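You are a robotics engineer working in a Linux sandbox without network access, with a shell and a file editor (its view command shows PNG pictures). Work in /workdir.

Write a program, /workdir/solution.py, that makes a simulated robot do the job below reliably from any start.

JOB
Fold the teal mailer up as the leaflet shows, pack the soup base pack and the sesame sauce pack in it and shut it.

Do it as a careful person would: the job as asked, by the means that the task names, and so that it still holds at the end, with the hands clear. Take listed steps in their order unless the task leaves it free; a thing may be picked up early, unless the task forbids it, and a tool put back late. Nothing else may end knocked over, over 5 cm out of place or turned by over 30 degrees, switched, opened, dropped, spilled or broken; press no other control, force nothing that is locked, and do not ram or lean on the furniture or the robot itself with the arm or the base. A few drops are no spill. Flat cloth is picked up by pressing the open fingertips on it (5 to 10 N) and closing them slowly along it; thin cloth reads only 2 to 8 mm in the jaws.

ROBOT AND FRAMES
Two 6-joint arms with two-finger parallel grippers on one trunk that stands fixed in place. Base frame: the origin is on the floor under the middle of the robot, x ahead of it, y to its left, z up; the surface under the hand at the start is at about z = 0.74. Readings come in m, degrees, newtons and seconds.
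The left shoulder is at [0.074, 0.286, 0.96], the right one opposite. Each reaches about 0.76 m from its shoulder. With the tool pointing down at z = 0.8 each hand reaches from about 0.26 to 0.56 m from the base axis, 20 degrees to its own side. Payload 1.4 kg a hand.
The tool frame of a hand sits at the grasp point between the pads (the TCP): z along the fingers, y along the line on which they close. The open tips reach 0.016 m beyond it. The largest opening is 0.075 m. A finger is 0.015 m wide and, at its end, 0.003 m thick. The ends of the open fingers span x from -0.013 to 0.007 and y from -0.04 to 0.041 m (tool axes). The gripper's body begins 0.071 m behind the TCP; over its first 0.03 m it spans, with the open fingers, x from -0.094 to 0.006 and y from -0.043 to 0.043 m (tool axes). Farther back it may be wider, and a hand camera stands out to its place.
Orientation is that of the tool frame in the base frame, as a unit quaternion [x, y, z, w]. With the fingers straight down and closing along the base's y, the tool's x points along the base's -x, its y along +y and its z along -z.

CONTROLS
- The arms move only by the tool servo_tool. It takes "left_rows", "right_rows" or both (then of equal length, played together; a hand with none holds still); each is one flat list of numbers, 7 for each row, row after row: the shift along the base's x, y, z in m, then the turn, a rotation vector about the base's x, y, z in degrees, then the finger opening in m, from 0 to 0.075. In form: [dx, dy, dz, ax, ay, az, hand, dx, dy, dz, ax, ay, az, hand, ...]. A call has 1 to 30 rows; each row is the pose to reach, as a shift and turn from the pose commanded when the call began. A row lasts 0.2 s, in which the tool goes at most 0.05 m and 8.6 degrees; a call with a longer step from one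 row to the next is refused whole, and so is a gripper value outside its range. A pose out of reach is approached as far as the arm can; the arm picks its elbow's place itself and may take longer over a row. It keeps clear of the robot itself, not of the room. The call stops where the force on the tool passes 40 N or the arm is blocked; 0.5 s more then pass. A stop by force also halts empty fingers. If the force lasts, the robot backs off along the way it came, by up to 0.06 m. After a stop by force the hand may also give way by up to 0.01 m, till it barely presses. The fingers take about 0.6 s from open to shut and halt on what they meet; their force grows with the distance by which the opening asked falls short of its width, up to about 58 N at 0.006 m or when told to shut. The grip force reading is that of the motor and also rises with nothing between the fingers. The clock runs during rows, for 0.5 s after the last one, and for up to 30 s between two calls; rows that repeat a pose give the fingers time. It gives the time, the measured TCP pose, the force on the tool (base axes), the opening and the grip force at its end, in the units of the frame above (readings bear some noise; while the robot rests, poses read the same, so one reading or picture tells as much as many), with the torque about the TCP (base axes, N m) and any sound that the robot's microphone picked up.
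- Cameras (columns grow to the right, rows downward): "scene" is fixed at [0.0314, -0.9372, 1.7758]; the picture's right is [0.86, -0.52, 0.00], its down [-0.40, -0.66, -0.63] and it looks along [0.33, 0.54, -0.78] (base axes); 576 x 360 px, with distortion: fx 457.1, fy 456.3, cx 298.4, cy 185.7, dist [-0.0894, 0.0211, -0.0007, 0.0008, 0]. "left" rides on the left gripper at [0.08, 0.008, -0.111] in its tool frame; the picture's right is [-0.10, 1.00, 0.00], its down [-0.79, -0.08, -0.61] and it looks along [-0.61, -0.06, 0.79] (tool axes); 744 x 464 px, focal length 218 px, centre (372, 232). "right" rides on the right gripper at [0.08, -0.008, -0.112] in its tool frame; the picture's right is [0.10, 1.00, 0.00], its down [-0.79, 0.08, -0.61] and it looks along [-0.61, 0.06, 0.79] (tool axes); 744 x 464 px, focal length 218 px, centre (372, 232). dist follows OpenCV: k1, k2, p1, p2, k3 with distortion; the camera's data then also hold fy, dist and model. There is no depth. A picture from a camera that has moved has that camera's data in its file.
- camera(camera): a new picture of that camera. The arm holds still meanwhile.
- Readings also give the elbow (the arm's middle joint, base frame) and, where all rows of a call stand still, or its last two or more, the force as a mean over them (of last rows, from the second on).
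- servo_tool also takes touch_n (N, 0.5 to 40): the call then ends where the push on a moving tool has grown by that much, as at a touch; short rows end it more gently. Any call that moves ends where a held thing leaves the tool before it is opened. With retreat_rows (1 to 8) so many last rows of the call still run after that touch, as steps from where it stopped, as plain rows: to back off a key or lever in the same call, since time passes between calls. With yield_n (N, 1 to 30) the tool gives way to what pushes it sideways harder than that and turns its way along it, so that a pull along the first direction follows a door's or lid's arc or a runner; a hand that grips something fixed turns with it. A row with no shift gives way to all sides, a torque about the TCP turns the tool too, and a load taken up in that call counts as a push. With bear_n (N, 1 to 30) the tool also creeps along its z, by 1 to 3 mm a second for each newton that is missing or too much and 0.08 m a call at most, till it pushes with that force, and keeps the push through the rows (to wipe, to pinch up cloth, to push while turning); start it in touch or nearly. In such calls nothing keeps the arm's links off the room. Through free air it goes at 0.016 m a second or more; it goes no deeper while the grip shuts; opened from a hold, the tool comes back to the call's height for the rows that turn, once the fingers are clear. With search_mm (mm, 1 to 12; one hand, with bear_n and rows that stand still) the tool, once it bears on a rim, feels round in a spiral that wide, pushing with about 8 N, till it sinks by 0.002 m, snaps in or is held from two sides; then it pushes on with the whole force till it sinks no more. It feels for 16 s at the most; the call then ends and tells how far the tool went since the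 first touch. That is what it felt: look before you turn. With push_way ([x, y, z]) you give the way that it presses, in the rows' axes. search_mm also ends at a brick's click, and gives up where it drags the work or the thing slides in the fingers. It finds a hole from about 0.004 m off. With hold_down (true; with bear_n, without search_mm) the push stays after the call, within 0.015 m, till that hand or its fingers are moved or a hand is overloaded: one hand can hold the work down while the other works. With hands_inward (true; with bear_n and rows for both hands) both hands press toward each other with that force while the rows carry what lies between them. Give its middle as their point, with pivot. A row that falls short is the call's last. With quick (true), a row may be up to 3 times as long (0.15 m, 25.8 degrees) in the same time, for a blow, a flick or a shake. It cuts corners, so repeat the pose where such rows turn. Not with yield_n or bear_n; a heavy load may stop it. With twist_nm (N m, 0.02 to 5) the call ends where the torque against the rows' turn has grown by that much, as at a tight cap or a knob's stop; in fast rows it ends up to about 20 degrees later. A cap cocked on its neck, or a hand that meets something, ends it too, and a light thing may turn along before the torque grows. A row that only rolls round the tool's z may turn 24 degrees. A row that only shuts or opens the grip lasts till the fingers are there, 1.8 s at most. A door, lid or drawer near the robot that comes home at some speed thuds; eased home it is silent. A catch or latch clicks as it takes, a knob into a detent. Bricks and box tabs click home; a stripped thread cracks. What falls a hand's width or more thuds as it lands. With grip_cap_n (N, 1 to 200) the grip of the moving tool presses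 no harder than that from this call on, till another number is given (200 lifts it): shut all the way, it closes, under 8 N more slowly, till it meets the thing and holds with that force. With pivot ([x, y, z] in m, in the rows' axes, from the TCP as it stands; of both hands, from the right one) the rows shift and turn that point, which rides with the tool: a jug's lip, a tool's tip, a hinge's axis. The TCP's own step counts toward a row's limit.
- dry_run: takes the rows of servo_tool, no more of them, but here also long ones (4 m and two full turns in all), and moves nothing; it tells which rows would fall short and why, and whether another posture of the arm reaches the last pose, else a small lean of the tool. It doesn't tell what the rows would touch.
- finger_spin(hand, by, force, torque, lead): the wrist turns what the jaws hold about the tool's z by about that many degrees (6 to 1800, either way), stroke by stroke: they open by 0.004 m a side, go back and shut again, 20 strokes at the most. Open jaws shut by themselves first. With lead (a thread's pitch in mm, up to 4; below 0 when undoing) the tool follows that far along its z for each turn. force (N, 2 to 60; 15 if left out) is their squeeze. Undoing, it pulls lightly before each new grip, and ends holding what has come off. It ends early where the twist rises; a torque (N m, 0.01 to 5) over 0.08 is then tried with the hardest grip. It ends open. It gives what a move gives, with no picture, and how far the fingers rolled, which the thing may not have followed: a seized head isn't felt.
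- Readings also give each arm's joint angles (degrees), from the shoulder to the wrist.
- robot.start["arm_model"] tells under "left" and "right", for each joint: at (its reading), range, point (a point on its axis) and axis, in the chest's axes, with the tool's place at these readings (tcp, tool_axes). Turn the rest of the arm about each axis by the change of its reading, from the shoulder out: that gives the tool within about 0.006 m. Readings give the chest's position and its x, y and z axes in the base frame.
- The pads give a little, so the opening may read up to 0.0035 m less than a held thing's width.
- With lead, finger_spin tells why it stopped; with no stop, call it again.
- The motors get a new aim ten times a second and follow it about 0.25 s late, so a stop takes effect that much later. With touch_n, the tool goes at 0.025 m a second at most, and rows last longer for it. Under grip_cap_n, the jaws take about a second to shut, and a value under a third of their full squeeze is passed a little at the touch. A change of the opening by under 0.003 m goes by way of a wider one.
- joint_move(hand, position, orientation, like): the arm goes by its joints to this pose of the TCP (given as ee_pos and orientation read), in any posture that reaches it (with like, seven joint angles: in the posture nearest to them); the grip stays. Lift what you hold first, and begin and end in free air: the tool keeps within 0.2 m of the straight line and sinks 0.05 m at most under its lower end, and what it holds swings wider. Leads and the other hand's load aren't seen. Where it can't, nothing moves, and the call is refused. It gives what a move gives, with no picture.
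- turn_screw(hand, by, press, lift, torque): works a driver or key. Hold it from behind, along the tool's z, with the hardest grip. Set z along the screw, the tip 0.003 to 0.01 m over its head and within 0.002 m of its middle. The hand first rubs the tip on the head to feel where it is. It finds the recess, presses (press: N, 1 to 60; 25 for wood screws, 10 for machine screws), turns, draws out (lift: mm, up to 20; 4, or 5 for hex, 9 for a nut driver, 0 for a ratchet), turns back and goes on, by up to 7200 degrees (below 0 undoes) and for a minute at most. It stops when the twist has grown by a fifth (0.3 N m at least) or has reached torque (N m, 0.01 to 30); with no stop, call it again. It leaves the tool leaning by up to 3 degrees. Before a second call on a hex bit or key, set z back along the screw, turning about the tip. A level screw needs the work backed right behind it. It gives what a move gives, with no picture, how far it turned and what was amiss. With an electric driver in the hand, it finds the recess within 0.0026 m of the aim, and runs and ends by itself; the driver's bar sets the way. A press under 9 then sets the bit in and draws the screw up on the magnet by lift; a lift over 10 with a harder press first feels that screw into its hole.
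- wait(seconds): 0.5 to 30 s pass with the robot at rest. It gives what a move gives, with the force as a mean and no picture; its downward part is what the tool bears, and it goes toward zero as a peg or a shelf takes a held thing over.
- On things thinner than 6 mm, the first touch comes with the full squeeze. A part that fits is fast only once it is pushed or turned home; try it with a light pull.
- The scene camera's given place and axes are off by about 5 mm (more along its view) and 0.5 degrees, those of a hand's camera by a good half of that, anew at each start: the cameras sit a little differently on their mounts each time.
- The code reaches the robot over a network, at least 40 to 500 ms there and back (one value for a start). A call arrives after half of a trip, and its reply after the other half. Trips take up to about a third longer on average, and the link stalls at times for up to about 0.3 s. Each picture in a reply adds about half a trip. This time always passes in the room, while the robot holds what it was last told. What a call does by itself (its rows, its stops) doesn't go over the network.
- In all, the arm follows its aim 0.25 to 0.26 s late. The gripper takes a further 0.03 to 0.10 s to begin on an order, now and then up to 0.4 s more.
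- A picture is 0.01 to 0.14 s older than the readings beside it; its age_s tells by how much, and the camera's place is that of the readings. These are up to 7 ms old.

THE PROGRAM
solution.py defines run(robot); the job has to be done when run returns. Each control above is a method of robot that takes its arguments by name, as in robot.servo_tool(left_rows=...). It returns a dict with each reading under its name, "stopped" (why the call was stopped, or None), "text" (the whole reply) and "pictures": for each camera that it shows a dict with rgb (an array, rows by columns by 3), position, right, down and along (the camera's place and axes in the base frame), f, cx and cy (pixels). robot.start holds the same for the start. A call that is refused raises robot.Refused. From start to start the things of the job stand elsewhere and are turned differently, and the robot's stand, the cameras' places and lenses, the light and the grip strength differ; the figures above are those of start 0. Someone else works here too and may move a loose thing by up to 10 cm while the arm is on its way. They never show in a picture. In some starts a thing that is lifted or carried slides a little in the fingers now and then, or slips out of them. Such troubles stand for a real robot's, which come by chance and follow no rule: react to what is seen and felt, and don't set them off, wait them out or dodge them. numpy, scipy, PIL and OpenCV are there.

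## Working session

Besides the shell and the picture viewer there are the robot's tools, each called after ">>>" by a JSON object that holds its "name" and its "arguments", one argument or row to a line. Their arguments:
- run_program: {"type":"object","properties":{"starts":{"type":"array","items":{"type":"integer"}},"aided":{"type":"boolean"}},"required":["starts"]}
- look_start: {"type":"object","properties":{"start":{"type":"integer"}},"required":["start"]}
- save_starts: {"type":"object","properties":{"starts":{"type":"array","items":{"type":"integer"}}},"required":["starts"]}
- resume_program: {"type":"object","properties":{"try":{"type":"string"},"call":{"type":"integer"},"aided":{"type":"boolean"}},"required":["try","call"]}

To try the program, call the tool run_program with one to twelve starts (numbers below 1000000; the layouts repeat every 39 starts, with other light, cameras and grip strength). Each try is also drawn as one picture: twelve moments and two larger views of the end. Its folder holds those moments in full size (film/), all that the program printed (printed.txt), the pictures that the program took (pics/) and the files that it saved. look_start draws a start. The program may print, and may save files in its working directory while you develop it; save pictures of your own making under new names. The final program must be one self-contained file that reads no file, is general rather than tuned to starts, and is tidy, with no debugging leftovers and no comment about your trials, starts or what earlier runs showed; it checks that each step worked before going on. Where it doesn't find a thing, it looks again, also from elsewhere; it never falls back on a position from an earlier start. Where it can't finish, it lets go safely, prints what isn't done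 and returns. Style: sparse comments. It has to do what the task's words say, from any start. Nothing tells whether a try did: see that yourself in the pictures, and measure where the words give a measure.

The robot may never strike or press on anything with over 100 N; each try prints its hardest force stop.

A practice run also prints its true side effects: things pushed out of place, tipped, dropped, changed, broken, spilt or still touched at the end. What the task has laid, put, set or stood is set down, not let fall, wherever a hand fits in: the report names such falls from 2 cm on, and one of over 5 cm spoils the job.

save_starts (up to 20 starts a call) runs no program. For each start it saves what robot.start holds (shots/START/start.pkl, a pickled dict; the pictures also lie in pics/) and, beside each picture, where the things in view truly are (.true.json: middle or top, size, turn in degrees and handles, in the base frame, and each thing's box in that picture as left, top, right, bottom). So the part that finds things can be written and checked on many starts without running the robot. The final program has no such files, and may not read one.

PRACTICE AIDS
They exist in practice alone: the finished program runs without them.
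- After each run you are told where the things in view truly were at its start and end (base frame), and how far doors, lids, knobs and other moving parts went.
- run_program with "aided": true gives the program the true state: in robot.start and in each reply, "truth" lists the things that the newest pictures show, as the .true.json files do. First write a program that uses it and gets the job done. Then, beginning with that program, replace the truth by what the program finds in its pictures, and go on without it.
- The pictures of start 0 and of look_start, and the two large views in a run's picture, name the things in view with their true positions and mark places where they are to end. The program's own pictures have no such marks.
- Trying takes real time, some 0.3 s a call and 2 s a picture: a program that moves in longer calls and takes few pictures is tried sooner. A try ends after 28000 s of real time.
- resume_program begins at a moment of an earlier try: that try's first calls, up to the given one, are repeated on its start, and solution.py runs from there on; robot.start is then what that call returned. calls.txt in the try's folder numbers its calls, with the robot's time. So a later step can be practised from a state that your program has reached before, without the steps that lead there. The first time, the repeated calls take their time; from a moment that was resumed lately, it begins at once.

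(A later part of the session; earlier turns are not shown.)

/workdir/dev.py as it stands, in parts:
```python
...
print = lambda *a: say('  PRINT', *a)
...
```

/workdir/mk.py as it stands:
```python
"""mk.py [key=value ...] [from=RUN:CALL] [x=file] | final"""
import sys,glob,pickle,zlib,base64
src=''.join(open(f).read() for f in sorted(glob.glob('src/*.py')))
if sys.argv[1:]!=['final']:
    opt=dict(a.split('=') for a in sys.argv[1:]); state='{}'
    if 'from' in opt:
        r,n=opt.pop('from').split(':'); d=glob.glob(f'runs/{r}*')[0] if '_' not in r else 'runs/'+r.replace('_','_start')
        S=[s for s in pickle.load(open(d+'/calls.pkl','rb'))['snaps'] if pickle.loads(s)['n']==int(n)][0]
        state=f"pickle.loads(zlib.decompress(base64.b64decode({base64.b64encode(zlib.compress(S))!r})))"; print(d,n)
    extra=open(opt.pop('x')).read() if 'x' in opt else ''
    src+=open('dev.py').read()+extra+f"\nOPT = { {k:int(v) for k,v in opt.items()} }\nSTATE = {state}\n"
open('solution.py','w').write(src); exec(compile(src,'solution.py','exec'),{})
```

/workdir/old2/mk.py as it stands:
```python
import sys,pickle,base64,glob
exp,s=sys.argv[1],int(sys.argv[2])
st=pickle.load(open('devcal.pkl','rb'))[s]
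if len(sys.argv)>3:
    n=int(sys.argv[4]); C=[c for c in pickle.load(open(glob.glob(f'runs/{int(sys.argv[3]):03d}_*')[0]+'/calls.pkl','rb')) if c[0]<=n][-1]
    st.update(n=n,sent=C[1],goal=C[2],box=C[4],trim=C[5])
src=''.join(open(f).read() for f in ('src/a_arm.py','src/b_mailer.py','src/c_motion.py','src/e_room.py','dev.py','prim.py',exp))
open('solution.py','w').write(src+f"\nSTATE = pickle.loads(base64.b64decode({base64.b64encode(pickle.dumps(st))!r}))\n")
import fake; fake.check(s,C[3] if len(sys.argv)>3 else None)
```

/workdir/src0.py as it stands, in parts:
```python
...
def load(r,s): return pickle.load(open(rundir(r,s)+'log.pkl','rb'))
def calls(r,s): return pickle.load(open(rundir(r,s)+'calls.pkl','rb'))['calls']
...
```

```bash
cd /workdir && grep -E -B3 -A6 "PRINT.*pack.*(not between|held thing)" runs/0[78]*/log.txt | grep -v ' look' | cut -c1-260 | sed 's/runs\///; s/log.txt//' | head -90; cat runs/082_start215/printed.txt | cut -c1-200
```

```text
075_start41/-76 t132 pick sesam (left,0,-10) {'soup': (421, -458, 8, -24, 0), 'sesa': (576, 112, 8, -91, 0)} (563+121j,90)
075_start41/-85 t148 put_down sesam (435+0j,51) (left,0,-10)  
075_start41/-  !! 86 ['stopped in row 10 (left hand): the held thing left the tool; the commanded pose is now the measured one']
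075_start41/:  PRINT Trying to set the packs aside: stopped in row 10 (left hand): the held thing left the tool; the commanded pose is now the measured one
075_start41/-86 t151 back_off  
075_start41/-98 t167 pick sesam (right,0,30) {'soup': (421, -458, 8, -24, 0), 'sesa': (510, 53, 11, -109, 0)} (501+62j,72)
075_start41/-107 t182 put_down sesam (315-540j,-88) (right,0,30)  
075_start41/-117 t200 shove (388-222j,331-219j)  
--
075_start47/-422 t906 pack_in soup  0  
075_start47/-422 t906 pick soup  (right,180,8) {'soup': (415, -426, 8, -21, 0), 'sesa': (282, -480, 8, -85, 0)} (414-436j,159)
075_start47/:  PRINT Trying to put the soup base pack in: the pack is not between the fingers
075_start47/-430 t922 back_off  
075_start47/-448 t942 pack_in soup  0  
075_start47/-448 t942 pick soup  (right,180,8) {'soup': (368, -384, 8, -21, 0), 'sesa': (282, -480, 8, -85, 0)} (370-394j,158)
075_start47/-470 t979 pack_in sesam 1  
--
075_start64/-  gauge -0.3 1.2 -0.0
075_start64/-61 t98 pick soup  (right,0,42) {'soup': (359, 162, 8, -50, 0), 'sesa': (477, 110, 8, 27, 0)} (359+162j,130)
075_start64/:  PRINT Trying to set the packs aside: the pack is not between the fingers
075_start64/-69 t115 back_off  
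075_start64/-81 t133 pick soup  (right,0,20) {'soup': (276, 175, 8, -54, 0), 'sesa': (477, 110, 8, 27, 0)} (276+174j,127)
075_start64/-89 t147 put_down soup  (435-470j,-24) (right,0,20)  
075_start64/-96 t162 pick sesam (right,0,30) {'soup': (434, -471, 8, 155, 0), 'sesa': (477, 110, 8, 27, 0)} (476+111j,27)
075_start64/-104 t175 put_down sesam (290-500j,-86) (right,0,30)  
--
075_start75/-  gauge 8.1 9.9 1.7
075_start75/-61 t104 pick soup  (right,0,8) {'soup': (314, 30, 8, -154, 0), 'sesa': (597, -8, 8, 52, 0)} (314+35j,28)
075_start75/:  PRINT Trying to set the packs aside: the pack is not between the fingers
075_start75/-67 t118 back_off  
075_start75/-79 t135 pick soup  (right,0,8) {'soup': (346, 87, 8, -148, 0), 'sesa': (597, -8, 8, 52, 0)} (347+94j,34)
075_start75/-87 t148 put_down soup  (470-500j,-26) (right,0,8)  
075_start75/-94 t162 pick sesam (right,0,42) {'soup': (449, -509, 8, 152, 0), 'sesa': (597, -8, 8, 52, 0)} (597+8j,51)
075_start75/-101 t175 put_down sesam (330-545j,-87) (right,0,42)  
--
076_start46/-  gauge 1.6 -4.3 -0.8
076_start46/-61 t102 pick soup  (right,180,8) {'soup': (354, 99, 8, -12, 0), 'sesa': (517, 87, 8, 131, 0)} (358+96j,167)
076_start46/:  PRINT Trying to set the packs aside: the pack is not between the fingers
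076_start46/-69 t118 back_off  
076_start46/-81 t134 pick soup  (right,0,8) {'soup': (290, 150, 8, -14, 0), 'sesa': (517, 87, 8, 131, 0)} (294+144j,165)
076_start46/-88 t149 put_down soup  (410-475j,-27) (right,0,8)  
076_start46/-95 t163 pick sesam (left,180,20) {'soup': (414, -470, 8, 155, 0), 'sesa': (517, 87, 8, 131, 0)} (521+80j,130)
076_start46/-104 t178 put_down sesam (380+5j,-43) (left,0,20)  
076_start46/-110 t187 pick sesam (right,180,8) {'soup': (414, -470, 8, 155, 0), 'sesa': (376, 8, 11, 138, 0)} (382+2j,137)
--
077_start45/-457 t931 pack_in soup  0  
077_start45/-457 t931 pick soup  (right,180,8) {'soup': (439, -484, 8, -27, 0), 'sesa': (529, -387, 8, 169, 0)} (423-498j,152)
077_start45/:  PRINT Trying to put the soup base pack in: the pack is not between the fingers
077_start45/-465 t949 back_off  
077_start45/-EXC File "solution.py", line 1703, in until
077_start45/- part()
077_start45/- File "solution.py", line 1760, in action
077_start45/- self.pack_in(name, len(self.packed))
--
078_start53/-88 t127 pick soup  (right,0,0) {'soup': (349, 140, 8, -9, 0), 'sesa': (649, 102, 8, 94, 0)} (347+139j,171)
078_start53/-100 t146 put_down soup  (420-450j,-23) (right,0,0)  
078_start53/-  !! 101 ['stopped in row 10 (right hand): the held thing left the tool; the commanded pose is now the measured one']
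078_start53/:  PRINT Trying to set the packs aside: stopped in row 10 (right hand): the held thing left the tool; the commanded pose is now the measured one
078_start53/-101 t149 back_off  
078_start53/-116 t171 pick soup  (right,180,8) {'soup': (355, 65, 10, -27, 4), 'sesa': (649, 102, 8, 94, 0)} (352+65j,152)
078_start53/-  PRINT Trying to set the packs aside: the soup base pack has been moved
078_start53/-127 t186 back_off  
078_start53/-142 t206 pick soup  (right,0,8) {'soup': (355, 66, 10, -27, 4), 'sesa': (649, 102, 8, 94, 0)} (352+66j,152)
078_start53/-154 t225 put_down soup  (420-450j,-23) (right,0,8)  
--
079_start146/-141 t189 pick sesam (right,180,8) {'soup': (405, -479, 8, -28, 0), 'sesa': (379, 5, 10, 138, 2)} (382-4j,136)
079_start146/-151 t203 put_down sesam (345-585j,-45) (right,0,8)  
079_start146/-  !! 152 ['stopped in row 13 (right hand): the held thing left the tool; the commanded pose is now the measured one']
079_start146/:  PRINT Trying to set the packs aside: stopped in row 13 (right hand): the held thing left the tool; the commanded pose is now the measured one
079_start146/-152 t206 back_off  
079_start146/-167 t223 pick sesam (right,180,8) {'soup': (405, -479, 8, -28, 0), 'sesa': (370, -141, 11, 137, 0)} (368-151j,135)
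079_start146/-177 t237 put_down sesam (345-585j,-45) (right,0,8)  
079_start146/-188 t253 shove (629-354j,561-292j)  
--
079_start146/-517 t945 pack_in sesam 1  
079_start146/-517 t945 pick sesam (right,180,8) {'soup': (411, -33, 11, 86, 0), 'sesa': (350, -577, 8, 136, 0)} (343-584j,135)
079_start146/-  !! 529 ['stopped in row 11 (right hand): the held thing left the tool; the commanded pose is now the measured one']
079_start146/:  PRINT Trying to put the sesame sauce pack in: stopped in row 11 (right hand): the held thing left the tool; the commanded pose is now the measured one
079_start146/-529 t963 back_off  
079_start146/-552 t988 pack_in sesam 1  
079_start146/-552 t988 pick sesam (right,180,8) {'soup': (411, -33, 11, 86, 0), 'sesa': (353, -495, 8, 166, 0)} (349-501j,165)
079_start146/-  !! 563 ['stopped in row 8 (right hand): the held thing left the tool; the commanded pose is now the measured one']
079_start146/:  PRINT Trying to put the sesame sauce pack in: stopped in row 8 (right hand): the held thing left the tool; the commanded pose is now the measured one
079_start146/-563 t1003 back_off  
079_start146/-586 t1027 pack_in sesam 1  
079_start146/-586 t1027 pick sesam (right,180,8) {'soup': (411, -33, 11, 86, 0), 'sesa': (353, -466, 8, 178, 0)} (350-472j,178)
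079_start146/-613 t1065 bend_tuck {'soup': (411, -33, 11, 86, 0), 'sesa': (413, -38, 28, -94, 0)} 
Trying to put the soup base pack in: the soup base pack lies elsewhere
Trying to put the sesame sauce pack in: stopped in row 11 (right hand): the held thing left the tool; the commanded pose is now the measured one
The mailer is folded, packed and shut.
```

```bash
cd /workdir && python3 - <<'E'
from src0 import *
import os
for r in (76,77,79,83):
    out=[]
    for d in sorted(glob.glob(f'runs/0{r}*')):
        try: C=pickle.load(open(d+'/calls.pkl','rb'))['calls']
        except Exception: continue
        a=[c['truth'][0].get('back',0) for c in C if any(x.startswith('raise_front') for x in c['at'])]
        b=[c['truth'][0].get('back',0) for c in C if any(x.startswith('raise_back') for x in c['at'])]
        l=[c['truth'][0].get('lid',0) for c in C if any(x.startswith('raise_front') for x in c['at'])]
        if a and b: out.append(f'{max(a):.0f}/{b[0]:.0f}/{max(l):.0f}')
    print(r,*out)
E
python3 mk.py tries=3 limit=2000
```

```text
76 62/27/6 61/26/5 64/27/4 62/26/4 63/27/4 63/27/4 59/25/6 61/26/4 62/27/4 63/27/4
77 60/26/5 63/27/4 61/26/4 61/26/5 62/27/4 62/27/4 55/23/8 60/26/5 63/27/4 62/26/4 62/26/5 63/27/4
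79 64/27/4 63/28/4 63/27/4 64/28/4 62/26/5 64/26/4 62/25/4 63/27/4 64/27/4 62/26/4 61/25/5 62/26/4
83 64/27/4 63/27/4 64/27/4 64/28/4 63/27/4 64/28/4 64/27/4 63/27/4 65/28/4 64/28/4 64/27/4 64/27/4
```

>>> {"name": "run_program", "arguments": {
  "starts": [273,276,279,282,286,288,289,294,295,297,300,301],
  "aided": true
}}

```text
start 273: the program ran to its end; ended at 1193 s after 608 calls; force stops 0; side effects: none; picture: runs/084_start273/film.png
truly, at the start (base frame, m): teal mailer middle [0.447, -0.212, 0.741], turned 158.0 degrees; soup base pack middle [0.338, 0.011, 0.748], turned 11.0 degrees; teal mailer inside top [0.445, -0.215, 0.743], turned 158.0 degrees; sesame sauce pack middle [0.47, -0.014, 0.748], turned -37.0 degrees; teal mailer right back ear middle [0.317, -0.245, 0.741], turned to 0.0 degrees (shut 90.0, open 0.0); teal mailer right lid wing middle [0.295, -0.323, 0.741], turned to 0.0 degrees (shut 90.0, open 0.0); teal mailer right outer wall middle [0.338, -0.167, 0.741], turned to -0.0 degrees (shut 90.0, open 0.0); teal mailer right wall top middle [0.307, -0.155, 0.741], turned to -0.0 degrees (shut 90.0, open 0.0); teal mailer right inner wall middle [0.278, -0.143, 0.741], turned to -0.0 degrees (shut 90.0, open 0.0); teal mailer back wall middle [0.416, -0.287, 0.741], turned to -0.0 degrees (shut 90.0, open 0.0); teal mailer lid middle [0.386, -0.36, 0.741], turned to -0.0 degrees (shut 90.0, open 0.0); teal mailer tuck flap middle [0.358, -0.43, 0.741], turned to -0.0 degrees (shut 90.0, open 0.0); teal mailer right front ear middle [0.377, -0.097, 0.741], turned to -0.0 degrees (shut 90.0, open 0.0); teal mailer front wall middle [0.477, -0.137, 0.741], turned to 0.0 degrees (shut 90.0, open 0.0);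 teal mailer left lid wing middle [0.478, -0.397, 0.741], turned to 0.0 degrees (shut 90.0, open 0.0); teal mailer left back ear middle [0.516, -0.326, 0.741], turned to 0.0 degrees (shut 90.0, open 0.0)
truly, at the end (base frame, m): teal mailer middle [0.423, -0.042, 0.741], turned -97.0 degrees; teal mailer right wall top middle [0.413, -0.126, 0.801], turned to 81.4 degrees (shut 90.0, open 0.0); teal mailer left wall top middle [0.433, 0.043, 0.801], turned to 79.4 degrees (shut 90.0, open 0.0); teal mailer left front ear middle [0.401, 0.047, 0.772], turned to 89.4 degrees (shut 90.0, open 0.0); teal mailer right front ear middle [0.381, -0.123, 0.772], turned to 89.4 degrees (shut 90.0, open 0.0); teal mailer right lid wing middle [0.415, -0.119, 0.777], turned to 89.0 degrees (shut 90.0, open 0.0); teal mailer right outer wall middle [0.412, -0.13, 0.771], turned to 89.6 degrees (shut 90.0, open 0.0); teal mailer left lid wing middle [0.433, 0.035, 0.777], turned to 89.0 degrees (shut 90.0, open 0.0); teal mailer right inner wall middle [0.413, -0.123, 0.773], turned to 97.8 degrees (shut 90.0, open 0.0); teal mailer left inner wall middle [0.433, 0.039, 0.773], turned to 99.8 degrees (shut 90.0, open 0.0); teal mailer left outer wall middle [0.433, 0.046, 0.771], turned to 89.6 degrees (shut 90.0, open 0.0); teal mailer lid middle [0.423, -0.042, 0.798], turned to 91.4 degrees (shut 90.0, open 0.0); teal mailer front wall middle [0.369, -0.035, 0.771], turned to 83.8 degrees (shut 90.0, open 0.0); teal mailer tuck flap middle [0.374, -0.036, 0.77], turned to 88.1 degrees (shut 90.0, open 0.0); teal mailer back wall middle [0.473, -0.048, 0.771], turned to 91.3 degrees (shut 90.0, open 0.0); leaflet middle [0.773, -0.249, 0.873], turned -83.0 degrees
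truly, parts that move: teal mailer right back ear turns from 90 (shut) to 0 (open) degrees: 0 at the start, -1 to 147.2 on the way, 89.5 at the end; teal mailer right lid wing turns from 90 (shut) to 0 (open) degrees: 0 at the start, -0.1 to 151.2 on the way, 89 at the end; teal mailer right outer wall turns from 90 (shut) to 0 (open) degrees: -0 at the start, -0 to 90.4 on the way, 89.6 at the end; teal mailer right wall top turns from 90 (shut) to 0 (open) degrees: -0 at the start, -0 to 98.1 on the way, 81.4 at the end; teal mailer right inner wall turns from 90 (shut) to 0 (open) degrees: -0 at the start, -0 to 108.5 on the way, 97.8 at the end; teal mailer back wall turns from 90 (shut) to 0 (open) degrees: -0 at the start, -0 to 91.3 on the way, 91.3 at the end; teal mailer lid turns from 90 (shut) to 0 (open) degrees: -0 at the start, -0.5 to 91.4 on the way, 91.4 at the end; teal mailer tuck flap turns from 90 (shut) to 0 (open) degrees: -0 at the start, -0.2 to 123.8 on the way, 88.1 at the end

start 276: the program ran to its end; ended at 1405 s after 675 calls; force stops 0; side effects: none; picture: runs/084_start276/film.png
truly, at the start (base frame, m): teal mailer middle [0.537, -0.151, 0.741], turned 57.0 degrees; soup base pack middle [0.312, 0.169, 0.748], turned -25.0 degrees; teal mailer inside top [0.533, -0.149, 0.743], turned 57.0 degrees; sesame sauce pack middle [0.606, 0.153, 0.748], turned -172.0 degrees; teal mailer left lid wing middle [0.348, -0.146, 0.741], turned to 0.0 degrees (shut 90.0, open 0.0); teal mailer left back ear middle [0.411, -0.198, 0.741], turned to 0.0 degrees (shut 90.0, open 0.0); teal mailer lid middle [0.402, -0.063, 0.741], turned to -0.0 degrees (shut 90.0, open 0.0); teal mailer left wall top middle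 [0.454, -0.277, 0.741], turned to -0.0 degrees (shut 90.0, open 0.0); teal mailer left outer wall middle [0.472, -0.25, 0.741], turned to -0.0 degrees (shut 90.0, open 0.0); teal mailer tuck flap middle [0.339, -0.022, 0.741], turned to -0.0 degrees (shut 90.0, open 0.0); teal mailer left inner wall middle [0.437, -0.304, 0.741], turned to -0.0 degrees (shut 90.0, open 0.0); teal mailer back wall middle [0.469, -0.107, 0.741], turned to -0.0 degrees (shut 90.0, open 0.0); teal mailer right lid wing middle [0.456, 0.019, 0.741], turned to 0.0 degrees (shut 90.0, open 0.0); teal mailer left front ear middle [0.545, -0.285, 0.741], turned to -0.0 degrees (shut 90.0, open 0.0); teal mailer right back ear middle [0.529, -0.018, 0.741], turned to 0.0 degrees (shut 90.0, open 0.0); teal mailer front wall middle [0.604, -0.195, 0.741], turned to 0.0 degrees (shut 90.0, open 0.0)
truly, at the end (base frame, m): teal mailer middle [0.417, -0.045, 0.741], turned -97.0 degrees; teal mailer right wall top middle [0.407, -0.129, 0.801], turned to 79.8 degrees (shut 90.0, open 0.0); teal mailer left wall top middle [0.427, 0.04, 0.801], turned to 79.1 degrees (shut 90.0, open 0.0); teal mailer left front ear middle [0.395, 0.044, 0.772], turned to 89.4 degrees (shut 90.0, open 0.0); teal mailer right lid wing middle [0.409, -0.122, 0.777], turned to 89.0 degrees (shut 90.0, open 0.0); teal mailer right front ear middle [0.375, -0.125, 0.772], turned to 89.4 degrees (shut 90.0, open 0.0); teal mailer right inner wall middle [0.407, -0.126, 0.773], turned to 99.4 degrees (shut 90.0, open 0.0); teal mailer right outer wall middle [0.406, -0.133, 0.771], turned to 89.6 degrees (shut 90.0, open 0.0); teal mailer left lid wing middle [0.427, 0.032, 0.777], turned to 89.0 degrees (shut 90.0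, open 0.0); teal mailer left inner wall middle [0.427, 0.036, 0.773], turned to 100.1 degrees (shut 90.0, open 0.0); teal mailer left outer wall middle [0.428, 0.043, 0.771], turned to 89.6 degrees (shut 90.0, open 0.0); teal mailer lid middle [0.417, -0.045, 0.798], turned to 91.4 degrees (shut 90.0, open 0.0); teal mailer front wall middle [0.363, -0.038, 0.771], turned to 83.7 degrees (shut 90.0, open 0.0); teal mailer tuck flap middle [0.368, -0.039, 0.77], turned to 88.1 degrees (shut 90.0, open 0.0); teal mailer back wall middle [0.467, -0.051, 0.771], turned to 91.3 degrees (shut 90.0, open 0.0)
truly, parts that move: teal mailer left lid wing turns from 90 (shut) to 0 (open) degrees: 0 at the start, 0 to 149.9 on the way, 89 at the end; teal mailer left back ear turns from 90 (shut) to 0 (open) degrees: 0 at the start, -5 to 143.3 on the way, 89.5 at the end; teal mailer lid turns from 90 (shut) to 0 (open) degrees: -0 at the start, -0.9 to 91.4 on the way, 91.4 at the end; teal mailer left wall top turns from 90 (shut) to 0 (open) degrees: -0 at the start, -0.2 to 80 on the way, 79.1 at the end; teal mailer left outer wall turns from 90 (shut) to 0 (open) degrees: -0 at the start, -0.3 to 90.4 on the way, 89.6 at the end; teal mailer tuck flap turns from 90 (shut) to 0 (open) degrees: -0 at the start, -0.2 to 125.6 on the way, 88.1 at the end; teal mailer left inner wall turns from 90 (shut) to 0 (open) degrees: -0 at the start, -0 to 110.4 on the way, 100.1 at the end; teal mailer back wall turns from 90 (shut) to 0 (open) degrees: -0 at the start, -0.1 to 91.3 on the way, 91.3 at the end

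start 279: the program ran to its end; ended at 1313 s after 663 calls; force stops 0; side effects: none; picture: runs/084_start279/film.png
truly, at the start (base frame, m): teal mailer middle [0.313, -0.185, 0.741], turned -74.0 degrees; soup base pack middle [0.422, 0.045, 0.748], turned 79.0 degrees; teal mailer inside top [0.317, -0.183, 0.743], turned -74.0 degrees; sesame sauce pack middle [0.531, 0.128, 0.748], turned 175.0 degrees; teal mailer right outer wall middle [0.346, -0.298, 0.741], turned to -0.0 degrees (shut 90.0, open 0.0); teal mailer front wall middle [0.236, -0.207, 0.741], turned to 0.0 degrees (shut 90.0, open 0.0); teal mailer right front ear middle [0.267, -0.31, 0.741], turned to -0.0 degrees (shut 90.0, open 0.0); teal mailer back wall middle [0.391, -0.162, 0.741], turned to -0.0 degrees (shut 90.0, open 0.0); teal mailer right wall top middle [0.355, -0.329, 0.741], turned to -0.0 degrees (shut 90.0, open 0.0); teal mailer right back ear middle [0.42, -0.265, 0.741], turned to 0.0 degrees (shut 90.0, open 0.0); teal mailer right inner wall middle [0.364, -0.36, 0.741], turned to -0.0 degrees (shut 90.0, open 0.0); teal mailer left outer wall middle [0.28, -0.071, 0.741], turned to -0.0 degrees (shut 90.0, open 0.0); teal mailer lid middle [0.467, -0.14, 0.741], turned to -0.0 degrees (shut 90.0, open 0.0); teal mailer left front ear middle [0.207, -0.104, 0.741], turned to -0.0 degrees (shut 90.0, open 0.0); teal mailer right lid wing middle [0.495, -0.234, 0.741], turned to 0.0 degrees (shut 90.0, open 0.0); teal mailer left back ear middle [0.36, -0.059, 0.741], turned to 0.0 degrees (shut 90.0, open 0.0)
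truly, at the end (base frame, m): teal mailer middle [0.419, -0.029, 0.741], turned -95.0 degrees; teal mailer right wall top middle [0.412, -0.114, 0.801], turned to 79.3 degrees (shut 90.0, open 0.0); teal mailer left wall top middle [0.427, 0.056, 0.801], turned to 80.3 degrees (shut 90.0, open 0.0); teal mailer left front ear middle [0.395, 0.058, 0.772], turned to 89.4 degrees (shut 90.0, open 0.0); teal mailer right front ear middle [0.38, -0.111, 0.772], turned to 89.4 degrees (shut 90.0, open 0.0); teal mailer right lid wing middle [0.414, -0.106, 0.777], turned to 90.3 degrees (shut 90.0, open 0.0); teal mailer left lid wing middle [0.427, 0.048, 0.777], turned to 89.0 degrees (shut 90.0, open 0.0); teal mailer right inner wall middle [0.412, -0.11, 0.773], turned to 99.9 degrees (shut 90.0, open 0.0); teal mailer right outer wall middle [0.412, -0.117, 0.771], turned to 89.6 degrees (shut 90.0, open 0.0); teal mailer left inner wall middle [0.427, 0.052, 0.773], turned to 98.9 degrees (shut 90.0, open 0.0); teal mailer left outer wall middle [0.427, 0.059, 0.771], turned to 89.6 degrees (shut 90.0, open 0.0); teal mailer lid middle [0.42, -0.029, 0.798], turned to 91.4 degrees (shut 90.0, open 0.0); teal mailer front wall middle [0.365, -0.025, 0.771], turned to 83.7 degrees (shut 90.0, open 0.0); teal mailer tuck flap middle [0.371, -0.025, 0.77], turned to 88.0 degrees (shut 90.0, open 0.0); teal mailer back wall middle [0.47, -0.034, 0.771], turned to 91.3 degrees (shut 90.0, open 0.0); leaflet middle [0.716, -0.15, 0.873], turned -80.0 degrees
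truly, parts that move: teal mailer right outer wall turns from 90 (shut) to 0 (open) degrees: -0 at the start, -0.4 to 90.4 on the way, 89.6 at the end; teal mailer front wall turns from 90 (shut) to 0 (open) degrees: 0 at the start, 0 to 141.1 on the way, 83.7 at the end; teal mailer right front ear turns from 90 (shut) to 0 (open) degrees: -0 at the start, -9.6 to 147.5 on the way, 89.4 at the end; teal mailer back wall turns from 90 (shut) to 0 (open) degrees: -0 at the start, -0 to 91.3 on the way, 91.3 at the end; teal mailer right wall top turns from 90 (shut) to 0 (open) degrees: -0 at the start, -0 to 96.1 on the way, 79.3 at the end; teal mailer right back ear turns from 90 (shut) to 0 (open) degrees: 0 at the start, -1.1 to 147.1 on the way, 89.5 at the end; teal mailer right inner wall turns from 90 (shut) to 0 (open) degrees: -0 at the start, -0 to 111.1 on the way, 99.9 at the end; teal mailer left outer wall turns from 90 (shut) to 0 (open) degrees: -0 at the start, -0 to 90.4 on the way, 89.6 at the end

start 282: the program ran to its end; ended at 1318 s after 644 calls; force stops 0; side effects: none; picture: runs/084_start282/film.png
truly, at the start (base frame, m): teal mailer middle [0.4, -0.104, 0.741], turned -22.0 degrees; soup base pack middle [0.268, 0.076, 0.748], turned 109.0 degrees; teal mailer inside top [0.401, -0.101, 0.743], turned -22.0 degrees; sesame sauce pack middle [0.441, 0.189, 0.748], turned -17.0 degrees; red t-shirt middle [0.39, -0.708, 0.766], its own corners (two of the hem, then the upper outer ends) [[0.335, -0.731, 0.746], [0.361, -0.684, 0.742], [0.4, -0.742, 0.741], [0.389, -0.562, 0.747]], the middle of its top edge [0.43, -0.67, 0.742], 20% lying open; teal mailer left lid wing middle [0.369, 0.081, 0.741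], turned to 0.0 degrees (shut 90.0, open 0.0); teal mailer left back ear middle [0.33, 0.01, 0.741], turned to 0.0 degrees (shut 90.0, open 0.0); teal mailer lid middle [0.46, 0.044, 0.741], turned to -0.0 degrees (shut 90.0, open 0.0); teal mailer tuck flap middle [0.488, 0.115, 0.741], turned to -0.0 degrees (shut 90.0, open 0.0); teal mailer left inner wall middle [0.23, -0.036, 0.741], turned to -0.0 degrees (shut 90.0, open 0.0); teal mailer left wall top middle [0.26, -0.048, 0.741], turned to -0.0 degrees (shut 90.0, open 0.0); teal mailer left outer wall middle [0.29, -0.06, 0.741], turned to -0.0 degrees (shut 90.0, open 0.0); teal mailer back wall middle [0.43, -0.029, 0.741], turned to -0.0 degrees (shut 90.0, open 0.0); teal mailer left front ear middle [0.27, -0.138, 0.741], turned to -0.0 degrees (shut 90.0, open 0.0); teal mailer right lid wing middle [0.551, 0.008, 0.741], turned to 0.0 degrees (shut 90.0, open 0.0); teal mailer right front ear middle [0.47, -0.218, 0.741], turned to -0.0 degrees (shut 90.0, open 0.0)
truly, at the end (base frame, m): teal mailer middle [0.418, -0.048, 0.741], turned -94.0 degrees; teal mailer right wall top middle [0.413, -0.133, 0.801], turned to 79.3 degrees (shut 90.0, open 0.0); teal mailer left wall top middle [0.424, 0.037, 0.801], turned to 79.9 degrees (shut 90.0, open 0.0); teal mailer left front ear middle [0.391, 0.039, 0.772], turned to 89.4 degrees (shut 90.0, open 0.0); teal mailer right front ear middle [0.38, -0.131, 0.772], turned to 89.4 degrees (shut 90.0, open 0.0); teal mailer right lid wing middle [0.414, -0.125, 0.777], turned to 91.0 degrees (shut 90.0, open 0.0); teal mailer left lid wing middle [0.424, 0.029, 0.777], turned to 89.0 degrees (shut 90.0, open 0.0); teal mailer right inner wall middle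 [0.413, -0.129, 0.773], turned to 99.8 degrees (shut 90.0, open 0.0); teal mailer right outer wall middle [0.412, -0.136, 0.771], turned to 89.6 degrees (shut 90.0, open 0.0); teal mailer left inner wall middle [0.423, 0.033, 0.773], turned to 99.2 degrees (shut 90.0, open 0.0); teal mailer left outer wall middle [0.424, 0.04, 0.771], turned to 89.6 degrees (shut 90.0, open 0.0); teal mailer lid middle [0.418, -0.048, 0.798], turned to 91.4 degrees (shut 90.0, open 0.0); teal mailer front wall middle [0.363, -0.045, 0.77], turned to 83.3 degrees (shut 90.0, open 0.0); teal mailer tuck flap middle [0.369, -0.045, 0.77], turned to 88.0 degrees (shut 90.0, open 0.0); teal mailer back wall middle [0.469, -0.051, 0.771], turned to 91.3 degrees (shut 90.0, open 0.0); leaflet middle [0.742, -0.02, 0.873], turned -86.0 degrees
truly, parts that move: teal mailer left lid wing turns from 90 (shut) to 0 (open) degrees: 0 at the start, 0 to 149.8 on the way, 89 at the end; teal mailer left back ear turns from 90 (shut) to 0 (open) degrees: 0 at the start, -4.3 to 147.6 on the way, 89.5 at the end; teal mailer lid turns from 90 (shut) to 0 (open) degrees: -0 at the start, -1.5 to 91.4 on the way, 91.4 at the end; teal mailer tuck flap turns from 90 (shut) to 0 (open) degrees: -0 at the start, -0 to 122.1 on the way, 88 at the end; teal mailer left inner wall turns from 90 (shut) to 0 (open) degrees: -0 at the start, -0 to 109.8 on the way, 99.2 at the end; teal mailer left wall top turns from 90 (shut) to 0 (open) degrees: -0 at the start, -0.1 to 96.9 on the way, 79.9 at the end; teal mailer left outer wall turns from 90 (shut) to 0 (open) degrees: -0 at the start, -0 to 90.4 on the way, 89.6 at the end; teal mailer back wall turns from 90 (shut) to 0 (open) degrees: -0 at the start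, -0 to 91.3 on the way, 91.3 at the end

start 286: the program ran to its end; ended at 1207 s after 564 calls; force stops 0; side effects: none; picture: runs/084_start286/film.png
truly, at the start (base frame, m): teal mailer middle [0.366, -0.113, 0.741], turned -151.0 degrees; soup base pack middle [0.4, 0.123, 0.748], turned 175.0 degrees; teal mailer inside top [0.368, -0.117, 0.743], turned -151.0 degrees; sesame sauce pack middle [0.522, 0.113, 0.748], turned -169.0 degrees; teal mailer right front ear middle [0.233, -0.095, 0.741], turned to -0.0 degrees (shut 90.0, open 0.0); teal mailer right outer wall middle [0.262, -0.17, 0.741], turned to -0.0 degrees (shut 90.0, open 0.0); teal mailer right wall top middle [0.233, -0.186, 0.741], turned to -0.0 degrees (shut 90.0, open 0.0); teal mailer front wall middle [0.327, -0.042, 0.741], turned to 0.0 degrees (shut 90.0, open 0.0); teal mailer right inner wall middle [0.205, -0.201, 0.741], turned to -0.0 degrees (shut 90.0, open 0.0); teal mailer right back ear middle [0.31, -0.235, 0.741], turned to 0.0 degrees (shut 90.0, open 0.0); teal mailer back wall middle [0.405, -0.184, 0.741], turned to -0.0 degrees (shut 90.0, open 0.0); teal mailer left front ear middle [0.422, 0.008, 0.741], turned to -0.0 degrees (shut 90.0, open 0.0); teal mailer left outer wall middle [0.469, -0.057, 0.741], turned to -0.0 degrees (shut 90.0, open 0.0); teal mailer right lid wing middle [0.356, -0.301, 0.741], turned to 0.0 degrees (shut 90.0, open 0.0); teal mailer lid middle [0.443, -0.254, 0.741], turned to -0.0 degrees (shut 90.0, open 0.0); teal mailer left back ear middle [0.498, -0.131, 0.741], turned to 0.0 degrees (shut 90.0, open 0.0)
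truly, at the end (base frame, m): teal mailer middle [0.407, -0.04, 0.741], turned -94.0 degrees; teal mailer right wall top middle [0.401, -0.125, 0.801], turned to 80.1 degrees (shut 90.0, open 0.0); teal mailer left wall top middle [0.414, 0.045, 0.801], turned to 81.4 degrees (shut 90.0, open 0.0); teal mailer left front ear middle [0.381, 0.048, 0.772], turned to 89.4 degrees (shut 90.0, open 0.0); teal mailer right front ear middle [0.368, -0.122, 0.772], turned to 89.4 degrees (shut 90.0, open 0.0); teal mailer right lid wing middle [0.402, -0.116, 0.777], turned to 91.2 degrees (shut 90.0, open 0.0); teal mailer left lid wing middle [0.414, 0.037, 0.777], turned to 89.0 degrees (shut 90.0, open 0.0); teal mailer right inner wall middle [0.401, -0.121, 0.773], turned to 99.1 degrees (shut 90.0, open 0.0); teal mailer right outer wall middle [0.4, -0.128, 0.771], turned to 89.6 degrees (shut 90.0, open 0.0); teal mailer left inner wall middle [0.413, 0.041, 0.773], turned to 97.8 degrees (shut 90.0, open 0.0); teal mailer left outer wall middle [0.414, 0.049, 0.771], turned to 89.6 degrees (shut 90.0, open 0.0); teal mailer lid middle [0.407, -0.04, 0.798], turned to 91.4 degrees (shut 90.0, open 0.0); teal mailer front wall middle [0.352, -0.036, 0.77], turned to 82.5 degrees (shut 90.0, open 0.0); teal mailer tuck flap middle [0.358, -0.036, 0.77], turned to 88.0 degrees (shut 90.0, open 0.0); teal mailer back wall middle [0.458, -0.044, 0.771], turned to 91.3 degrees (shut 90.0, open 0.0); leaflet middle [0.747, -0.034, 0.873], turned -88.0 degrees
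truly, parts that move: teal mailer right front ear turns from 90 (shut) to 0 (open) degrees: -0 at the start, -8.5 to 146.2 on the way, 89.4 at the end; teal mailer right outer wall turns from 90 (shut) to 0 (open) degrees: -0 at the start, -0 to 90.4 on the way, 89.6 at the end; teal mailer right wall top turns from 90 (shut) to 0 (open) degrees: -0 at the start, -0 to 95.6 on the way, 80.1 at the end; teal mailer front wall turns from 90 (shut) to 0 (open) degrees: 0 at the start, 0 to 140.6 on the way, 82.5 at the end; teal mailer right inner wall turns from 90 (shut) to 0 (open) degrees: -0 at the start, -0 to 109 on the way, 99.1 at the end; teal mailer right back ear turns from 90 (shut) to 0 (open) degrees: 0 at the start, -1.1 to 147 on the way, 89.5 at the end; teal mailer back wall turns from 90 (shut) to 0 (open) degrees: -0 at the start, -0 to 91.3 on the way, 91.3 at the end; teal mailer left front ear turns from 90 (shut) to 0 (open) degrees: -0 at the start, -8.5 to 147.4 on the way, 89.4 at the end

start 288: the program ran to its end; ended at 1257 s after 661 calls; force stops 0; side effects: none; picture: runs/084_start288/film.png
truly, at the start (base frame, m): teal mailer middle [0.532, -0.122, 0.741], turned 142.0 degrees; soup base pack middle [0.653, 0.161, 0.748], turned 113.0 degrees; teal mailer inside top [0.53, -0.126, 0.743], turned 142.0 degrees; sesame sauce pack middle [0.493, 0.174, 0.748], turned 97.0 degrees; teal mailer right lid wing middle [0.356, -0.189, 0.741], turned to 0.0 degrees (shut 90.0, open 0.0); teal mailer right back ear middle [0.398, -0.12, 0.741], turned to 0.0 degrees (shut 90.0, open 0.0); teal mailer lid middle [0.434, -0.249, 0.741], turned to -0.0 degrees (shut 90.0, open 0.0); teal mailer back wall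 middle [0.483, -0.187, 0.741], turned to -0.0 degrees (shut 90.0, open 0.0); teal mailer tuck flap middle [0.388, -0.309, 0.741], turned to -0.0 degrees (shut 90.0, open 0.0); teal mailer right outer wall middle [0.439, -0.05, 0.741], turned to -0.0 degrees (shut 90.0, open 0.0); teal mailer right wall top middle [0.413, -0.03, 0.741], turned to -0.0 degrees (shut 90.0, open 0.0); teal mailer right inner wall middle [0.387, -0.011, 0.741], turned to -0.0 degrees (shut 90.0, open 0.0); teal mailer left lid wing middle [0.512, -0.31, 0.741], turned to 0.0 degrees (shut 90.0, open 0.0); teal mailer left back ear middle [0.569, -0.251, 0.741], turned to 0.0 degrees (shut 90.0, open 0.0); teal mailer right front ear middle [0.496, 0.006, 0.741], turned to -0.0 degrees (shut 90.0, open 0.0); teal mailer front wall middle [0.581, -0.058, 0.741], turned to 0.0 degrees (shut 90.0, open 0.0)
truly, at the end (base frame, m): teal mailer middle [0.414, -0.042, 0.741], turned -96.0 degrees; teal mailer right wall top middle [0.406, -0.127, 0.801], turned to 83.0 degrees (shut 90.0, open 0.0); teal mailer left wall top middle [0.423, 0.043, 0.801], turned to 78.5 degrees (shut 90.0, open 0.0); teal mailer right front ear middle [0.374, -0.123, 0.772], turned to 89.4 degrees (shut 90.0, open 0.0); teal mailer right lid wing middle [0.408, -0.118, 0.777], turned to 90.3 degrees (shut 90.0, open 0.0); teal mailer left front ear middle [0.391, 0.046, 0.772], turned to 89.4 degrees (shut 90.0, open 0.0); teal mailer right outer wall middle [0.406, -0.13, 0.771], turned to 89.6 degrees (shut 90.0, open 0.0); teal mailer right inner wall middle [0.406, -0.123, 0.773], turned to 96.3 degrees (shut 90.0, open 0.0); teal mailer left lid wing middle [0.423, 0.035, 0.777], turned to 89.0 degrees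 (shut 90.0, open 0.0); teal mailer left inner wall middle [0.422, 0.039, 0.773], turned to 100.6 degrees (shut 90.0, open 0.0); teal mailer left outer wall middle [0.423, 0.046, 0.771], turned to 89.6 degrees (shut 90.0, open 0.0); teal mailer lid middle [0.415, -0.042, 0.798], turned to 91.3 degrees (shut 90.0, open 0.0); teal mailer front wall middle [0.36, -0.037, 0.771], turned to 83.7 degrees (shut 90.0, open 0.0); teal mailer tuck flap middle [0.365, -0.037, 0.77], turned to 88.1 degrees (shut 90.0, open 0.0); teal mailer back wall middle [0.465, -0.047, 0.771], turned to 91.3 degrees (shut 90.0, open 0.0)
truly, parts that move: teal mailer right lid wing turns from 90 (shut) to 0 (open) degrees: 0 at the start, 0 to 153.7 on the way, 90.3 at the end; teal mailer right back ear turns from 90 (shut) to 0 (open) degrees: 0 at the start, -1 to 141.9 on the way, 89.4 at the end; teal mailer lid turns from 90 (shut) to 0 (open) degrees: -0 at the start, -1.3 to 91.4 on the way, 91.3 at the end; teal mailer back wall turns from 90 (shut) to 0 (open) degrees: -0 at the start, -0.1 to 91.3 on the way, 91.3 at the end; teal mailer tuck flap turns from 90 (shut) to 0 (open) degrees: -0 at the start, -0.2 to 126.5 on the way, 88.1 at the end; teal mailer right outer wall turns from 90 (shut) to 0 (open) degrees: -0 at the start, -0 to 90.4 on the way, 89.6 at the end; teal mailer right wall top turns from 90 (shut) to 0 (open) degrees: -0 at the start, -0 to 95.8 on the way, 83 at the end; teal mailer right inner wall turns from 90 (shut) to 0 (open) degrees: -0 at the start, -0 to 112 on the way, 96.3 at the end

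start 289: the program ran to its end; ended at 1245 s after 630 calls; force stops 0; side effects: none; picture: runs/084_start289/film.png
truly, at the start (base frame, m): teal mailer middle [0.427, -0.271, 0.741], turned -100.0 degrees; soup base pack middle [0.379, -0.044, 0.748], turned 74.0 degrees; teal mailer inside top [0.431, -0.272, 0.743], turned -100.0 degrees; sesame sauce pack middle [0.536, -0.043, 0.748], turned -96.0 degrees; teal mailer right front ear middle [0.33, -0.364, 0.741], turned to -0.0 degrees (shut 90.0, open 0.0); teal mailer front wall middle [0.347, -0.258, 0.741], turned to 0.0 degrees (shut 90.0, open 0.0); teal mailer right outer wall middle [0.407, -0.388, 0.741], turned to -0.0 degrees (shut 90.0, open 0.0); teal mailer right wall top middle [0.402, -0.42, 0.741], turned to -0.0 degrees (shut 90.0, open 0.0); teal mailer right inner wall middle [0.396, -0.452, 0.741], turned to -0.0 degrees (shut 90.0, open 0.0); teal mailer left front ear middle [0.366, -0.152, 0.741], turned to -0.0 degrees (shut 90.0, open 0.0); teal mailer right back ear middle [0.487, -0.391, 0.741], turned to 0.0 degrees (shut 90.0, open 0.0); teal mailer back wall middle [0.507, -0.285, 0.741], turned to -0.0 degrees (shut 90.0, open 0.0); teal mailer left outer wall middle [0.446, -0.155, 0.741], turned to -0.0 degrees (shut 90.0, open 0.0); teal mailer left wall top middle [0.452, -0.123, 0.741], turned to -0.0 degrees (shut 90.0, open 0.0); teal mailer left back ear middle [0.523, -0.179, 0.741], turned to 0.0 degrees (shut 90.0, open 0.0); teal mailer left inner wall middle [0.457, -0.091, 0.741], turned to -0.0 degrees (shut 90.0, open 0.0)
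truly, at the end (base frame, m): teal mailer right wall top middle [0.399, -0.138, 0.801], turned to 80.5 degrees (shut 90.0, open 0.0); teal mailer left wall top middle [0.417, 0.031, 0.801], turned to 80.8 degrees (shut 90.0, open 0.0); teal mailer left front ear middle [0.384, 0.035, 0.772], turned to 89.4 degrees (shut 90.0, open 0.0); teal mailer right front ear middle [0.367, -0.135, 0.772], turned to 89.4 degrees (shut 90.0, open 0.0); teal mailer right lid wing middle [0.401, -0.13, 0.777], turned to 91.1 degrees (shut 90.0, open 0.0); teal mailer left lid wing middle [0.417, 0.023, 0.777], turned to 89.0 degrees (shut 90.0, open 0.0); teal mailer right inner wall middle [0.4, -0.134, 0.773], turned to 98.7 degrees (shut 90.0, open 0.0); teal mailer right outer wall middle [0.399, -0.142, 0.771], turned to 89.6 degrees (shut 90.0, open 0.0); teal mailer left inner wall middle [0.416, 0.028, 0.773], turned to 98.4 degrees (shut 90.0, open 0.0); teal mailer left outer wall middle [0.417, 0.035, 0.771], turned to 89.6 degrees (shut 90.0, open 0.0); teal mailer lid middle [0.408, -0.054, 0.798], turned to 91.4 degrees (shut 90.0, open 0.0); teal mailer front wall middle [0.353, -0.048, 0.77], turned to 82.5 degrees (shut 90.0, open 0.0); teal mailer tuck flap middle [0.359, -0.048, 0.77], turned to 88.0 degrees (shut 90.0, open 0.0); teal mailer back wall middle [0.459, -0.059, 0.771], turned to 91.3 degrees (shut 90.0, open 0.0)
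truly, parts that move: teal mailer right front ear turns from 90 (shut) to 0 (open) degrees: -0 at the start, -11.9 to 148.7 on the way, 89.4 at the end; teal mailer front wall turns from 90 (shut) to 0 (open) degrees: 0 at the start, 0 to 142.2 on the way, 82.5 at the end; teal mailer right outer wall turns from 90 (shut) to 0 (open) degrees: -0 at the start, -0 to 90.4 on the way, 89.6 at the end; teal mailer right wall top turns from 90 (shut) to 0 (open) degrees: -0 at the start, -0.1 to 96.7 on the way, 80.5 at the end; teal mailer right inner wall turns from 90 (shut) to 0 (open) degrees: -0 at the start, -0 to 108.6 on the way, 98.7 at the end; teal mailer left front ear turns from 90 (shut) to 0 (open) degrees: -0 at the start, -11.9 to 143.3 on the way, 89.4 at the end; teal mailer right back ear turns from 90 (shut) to 0 (open) degrees: 0 at the start, -1 to 141.8 on the way, 89.5 at the end; teal mailer back wall turns from 90 (shut) to 0 (open) degrees: -0 at the start, -0 to 91.3 on the way, 91.3 at the end

start 294: the program ran to its end; ended at 1282 s after 596 calls; force stops 0; side effects: none; picture: runs/084_start294/film.png
truly, at the start (base frame, m): teal mailer middle [0.43, -0.1, 0.741], turned -101.0 degrees; soup base pack middle [0.344, 0.087, 0.748], turned -11.0 degrees; teal mailer inside top [0.434, -0.101, 0.743], turned -101.0 degrees; sesame sauce pack middle [0.596, 0.026, 0.748], turned 10.0 degrees; teal mailer right front ear middle [0.331, -0.19, 0.741], turned to -0.0 degrees (shut 90.0, open 0.0); teal mailer front wall middle [0.351, -0.084, 0.741], turned to 0.0 degrees (shut 90.0, open 0.0); teal mailer right outer wall middle [0.407, -0.216, 0.741], turned to -0.0 degrees (shut 90.0, open 0.0); teal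 mailer right wall top middle [0.401, -0.248, 0.741], turned to -0.0 degrees (shut 90.0, open 0.0); teal mailer right inner wall middle [0.395, -0.279, 0.741], turned to -0.0 degrees (shut 90.0, open 0.0); teal mailer left front ear middle [0.373, 0.021, 0.741], turned to -0.0 degrees (shut 90.0, open 0.0); teal mailer right back ear middle [0.487, -0.221, 0.741], turned to 0.0 degrees (shut 90.0, open 0.0); teal mailer back wall middle [0.51, -0.116, 0.741], turned to -0.0 degrees (shut 90.0, open 0.0); teal mailer left outer wall middle [0.453, 0.016, 0.741], turned to -0.0 degrees (shut 90.0, open 0.0); teal mailer left inner wall middle [0.466, 0.079, 0.741], turned to -0.0 degrees (shut 90.0, open 0.0); teal mailer left wall top middle [0.46, 0.048, 0.741], turned to -0.0 degrees (shut 90.0, open 0.0); teal mailer left back ear middle [0.529, -0.01, 0.741], turned to 0.0 degrees (shut 90.0, open 0.0)
truly, at the end (base frame, m): teal mailer middle [0.429, -0.04, 0.741], turned -94.0 degrees; teal mailer right wall top middle [0.422, -0.125, 0.801], turned to 79.9 degrees (shut 90.0, open 0.0); teal mailer left wall top middle [0.435, 0.044, 0.801], turned to 80.9 degrees (shut 90.0, open 0.0); teal mailer left front ear middle [0.403, 0.047, 0.772], turned to 89.4 degrees (shut 90.0, open 0.0); teal mailer right front ear middle [0.39, -0.123, 0.772], turned to 89.4 degrees (shut 90.0, open 0.0); teal mailer right lid wing middle [0.424, -0.117, 0.777], turned to 89.7 degrees (shut 90.0, open 0.0); teal mailer left lid wing middle [0.436, 0.037, 0.777], turned to 89.0 degrees (shut 90.0, open 0.0); teal mailer right inner wall middle [0.423, -0.122, 0.773], turned to 99.3 degrees (shut 90.0, open 0.0); teal mailer right outer wall middle [0.422, -0.129, 0.771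], turned to 89.6 degrees (shut 90.0, open 0.0); teal mailer left inner wall middle [0.435, 0.041, 0.773], turned to 98.3 degrees (shut 90.0, open 0.0); teal mailer left outer wall middle [0.436, 0.048, 0.771], turned to 89.6 degrees (shut 90.0, open 0.0); teal mailer lid middle [0.429, -0.04, 0.798], turned to 91.4 degrees (shut 90.0, open 0.0); teal mailer front wall middle [0.374, -0.036, 0.77], turned to 83.3 degrees (shut 90.0, open 0.0); teal mailer tuck flap middle [0.38, -0.037, 0.77], turned to 88.0 degrees (shut 90.0, open 0.0); teal mailer back wall middle [0.48, -0.044, 0.771], turned to 91.3 degrees (shut 90.0, open 0.0)
truly, parts that move: teal mailer right front ear turns from 90 (shut) to 0 (open) degrees: -0 at the start, -9.4 to 145.9 on the way, 89.4 at the end; teal mailer front wall turns from 90 (shut) to 0 (open) degrees: 0 at the start, 0 to 141 on the way, 83.3 at the end; teal mailer right outer wall turns from 90 (shut) to 0 (open) degrees: -0 at the start, -0 to 90.4 on the way, 89.6 at the end; teal mailer right wall top turns from 90 (shut) to 0 (open) degrees: -0 at the start, -0 to 96.7 on the way, 79.9 at the end; teal mailer right inner wall turns from 90 (shut) to 0 (open) degrees: -0 at the start, -0 to 109.9 on the way, 99.3 at the end; teal mailer left front ear turns from 90 (shut) to 0 (open) degrees: -0 at the start, -9.4 to 147.5 on the way, 89.4 at the end; teal mailer right back ear turns from 90 (shut) to 0 (open) degrees: 0 at the start, -1 to 143.3 on the way, 89.5 at the end; teal mailer back wall turns from 90 (shut) to 0 (open) degrees: -0 at the start, -0 to 91.3 on the way, 91.3 at the end

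start 295: the program ran to its end; ended at 1070 s after 495 calls; force stops 0; side effects: none; picture: runs/084_start295/film.png
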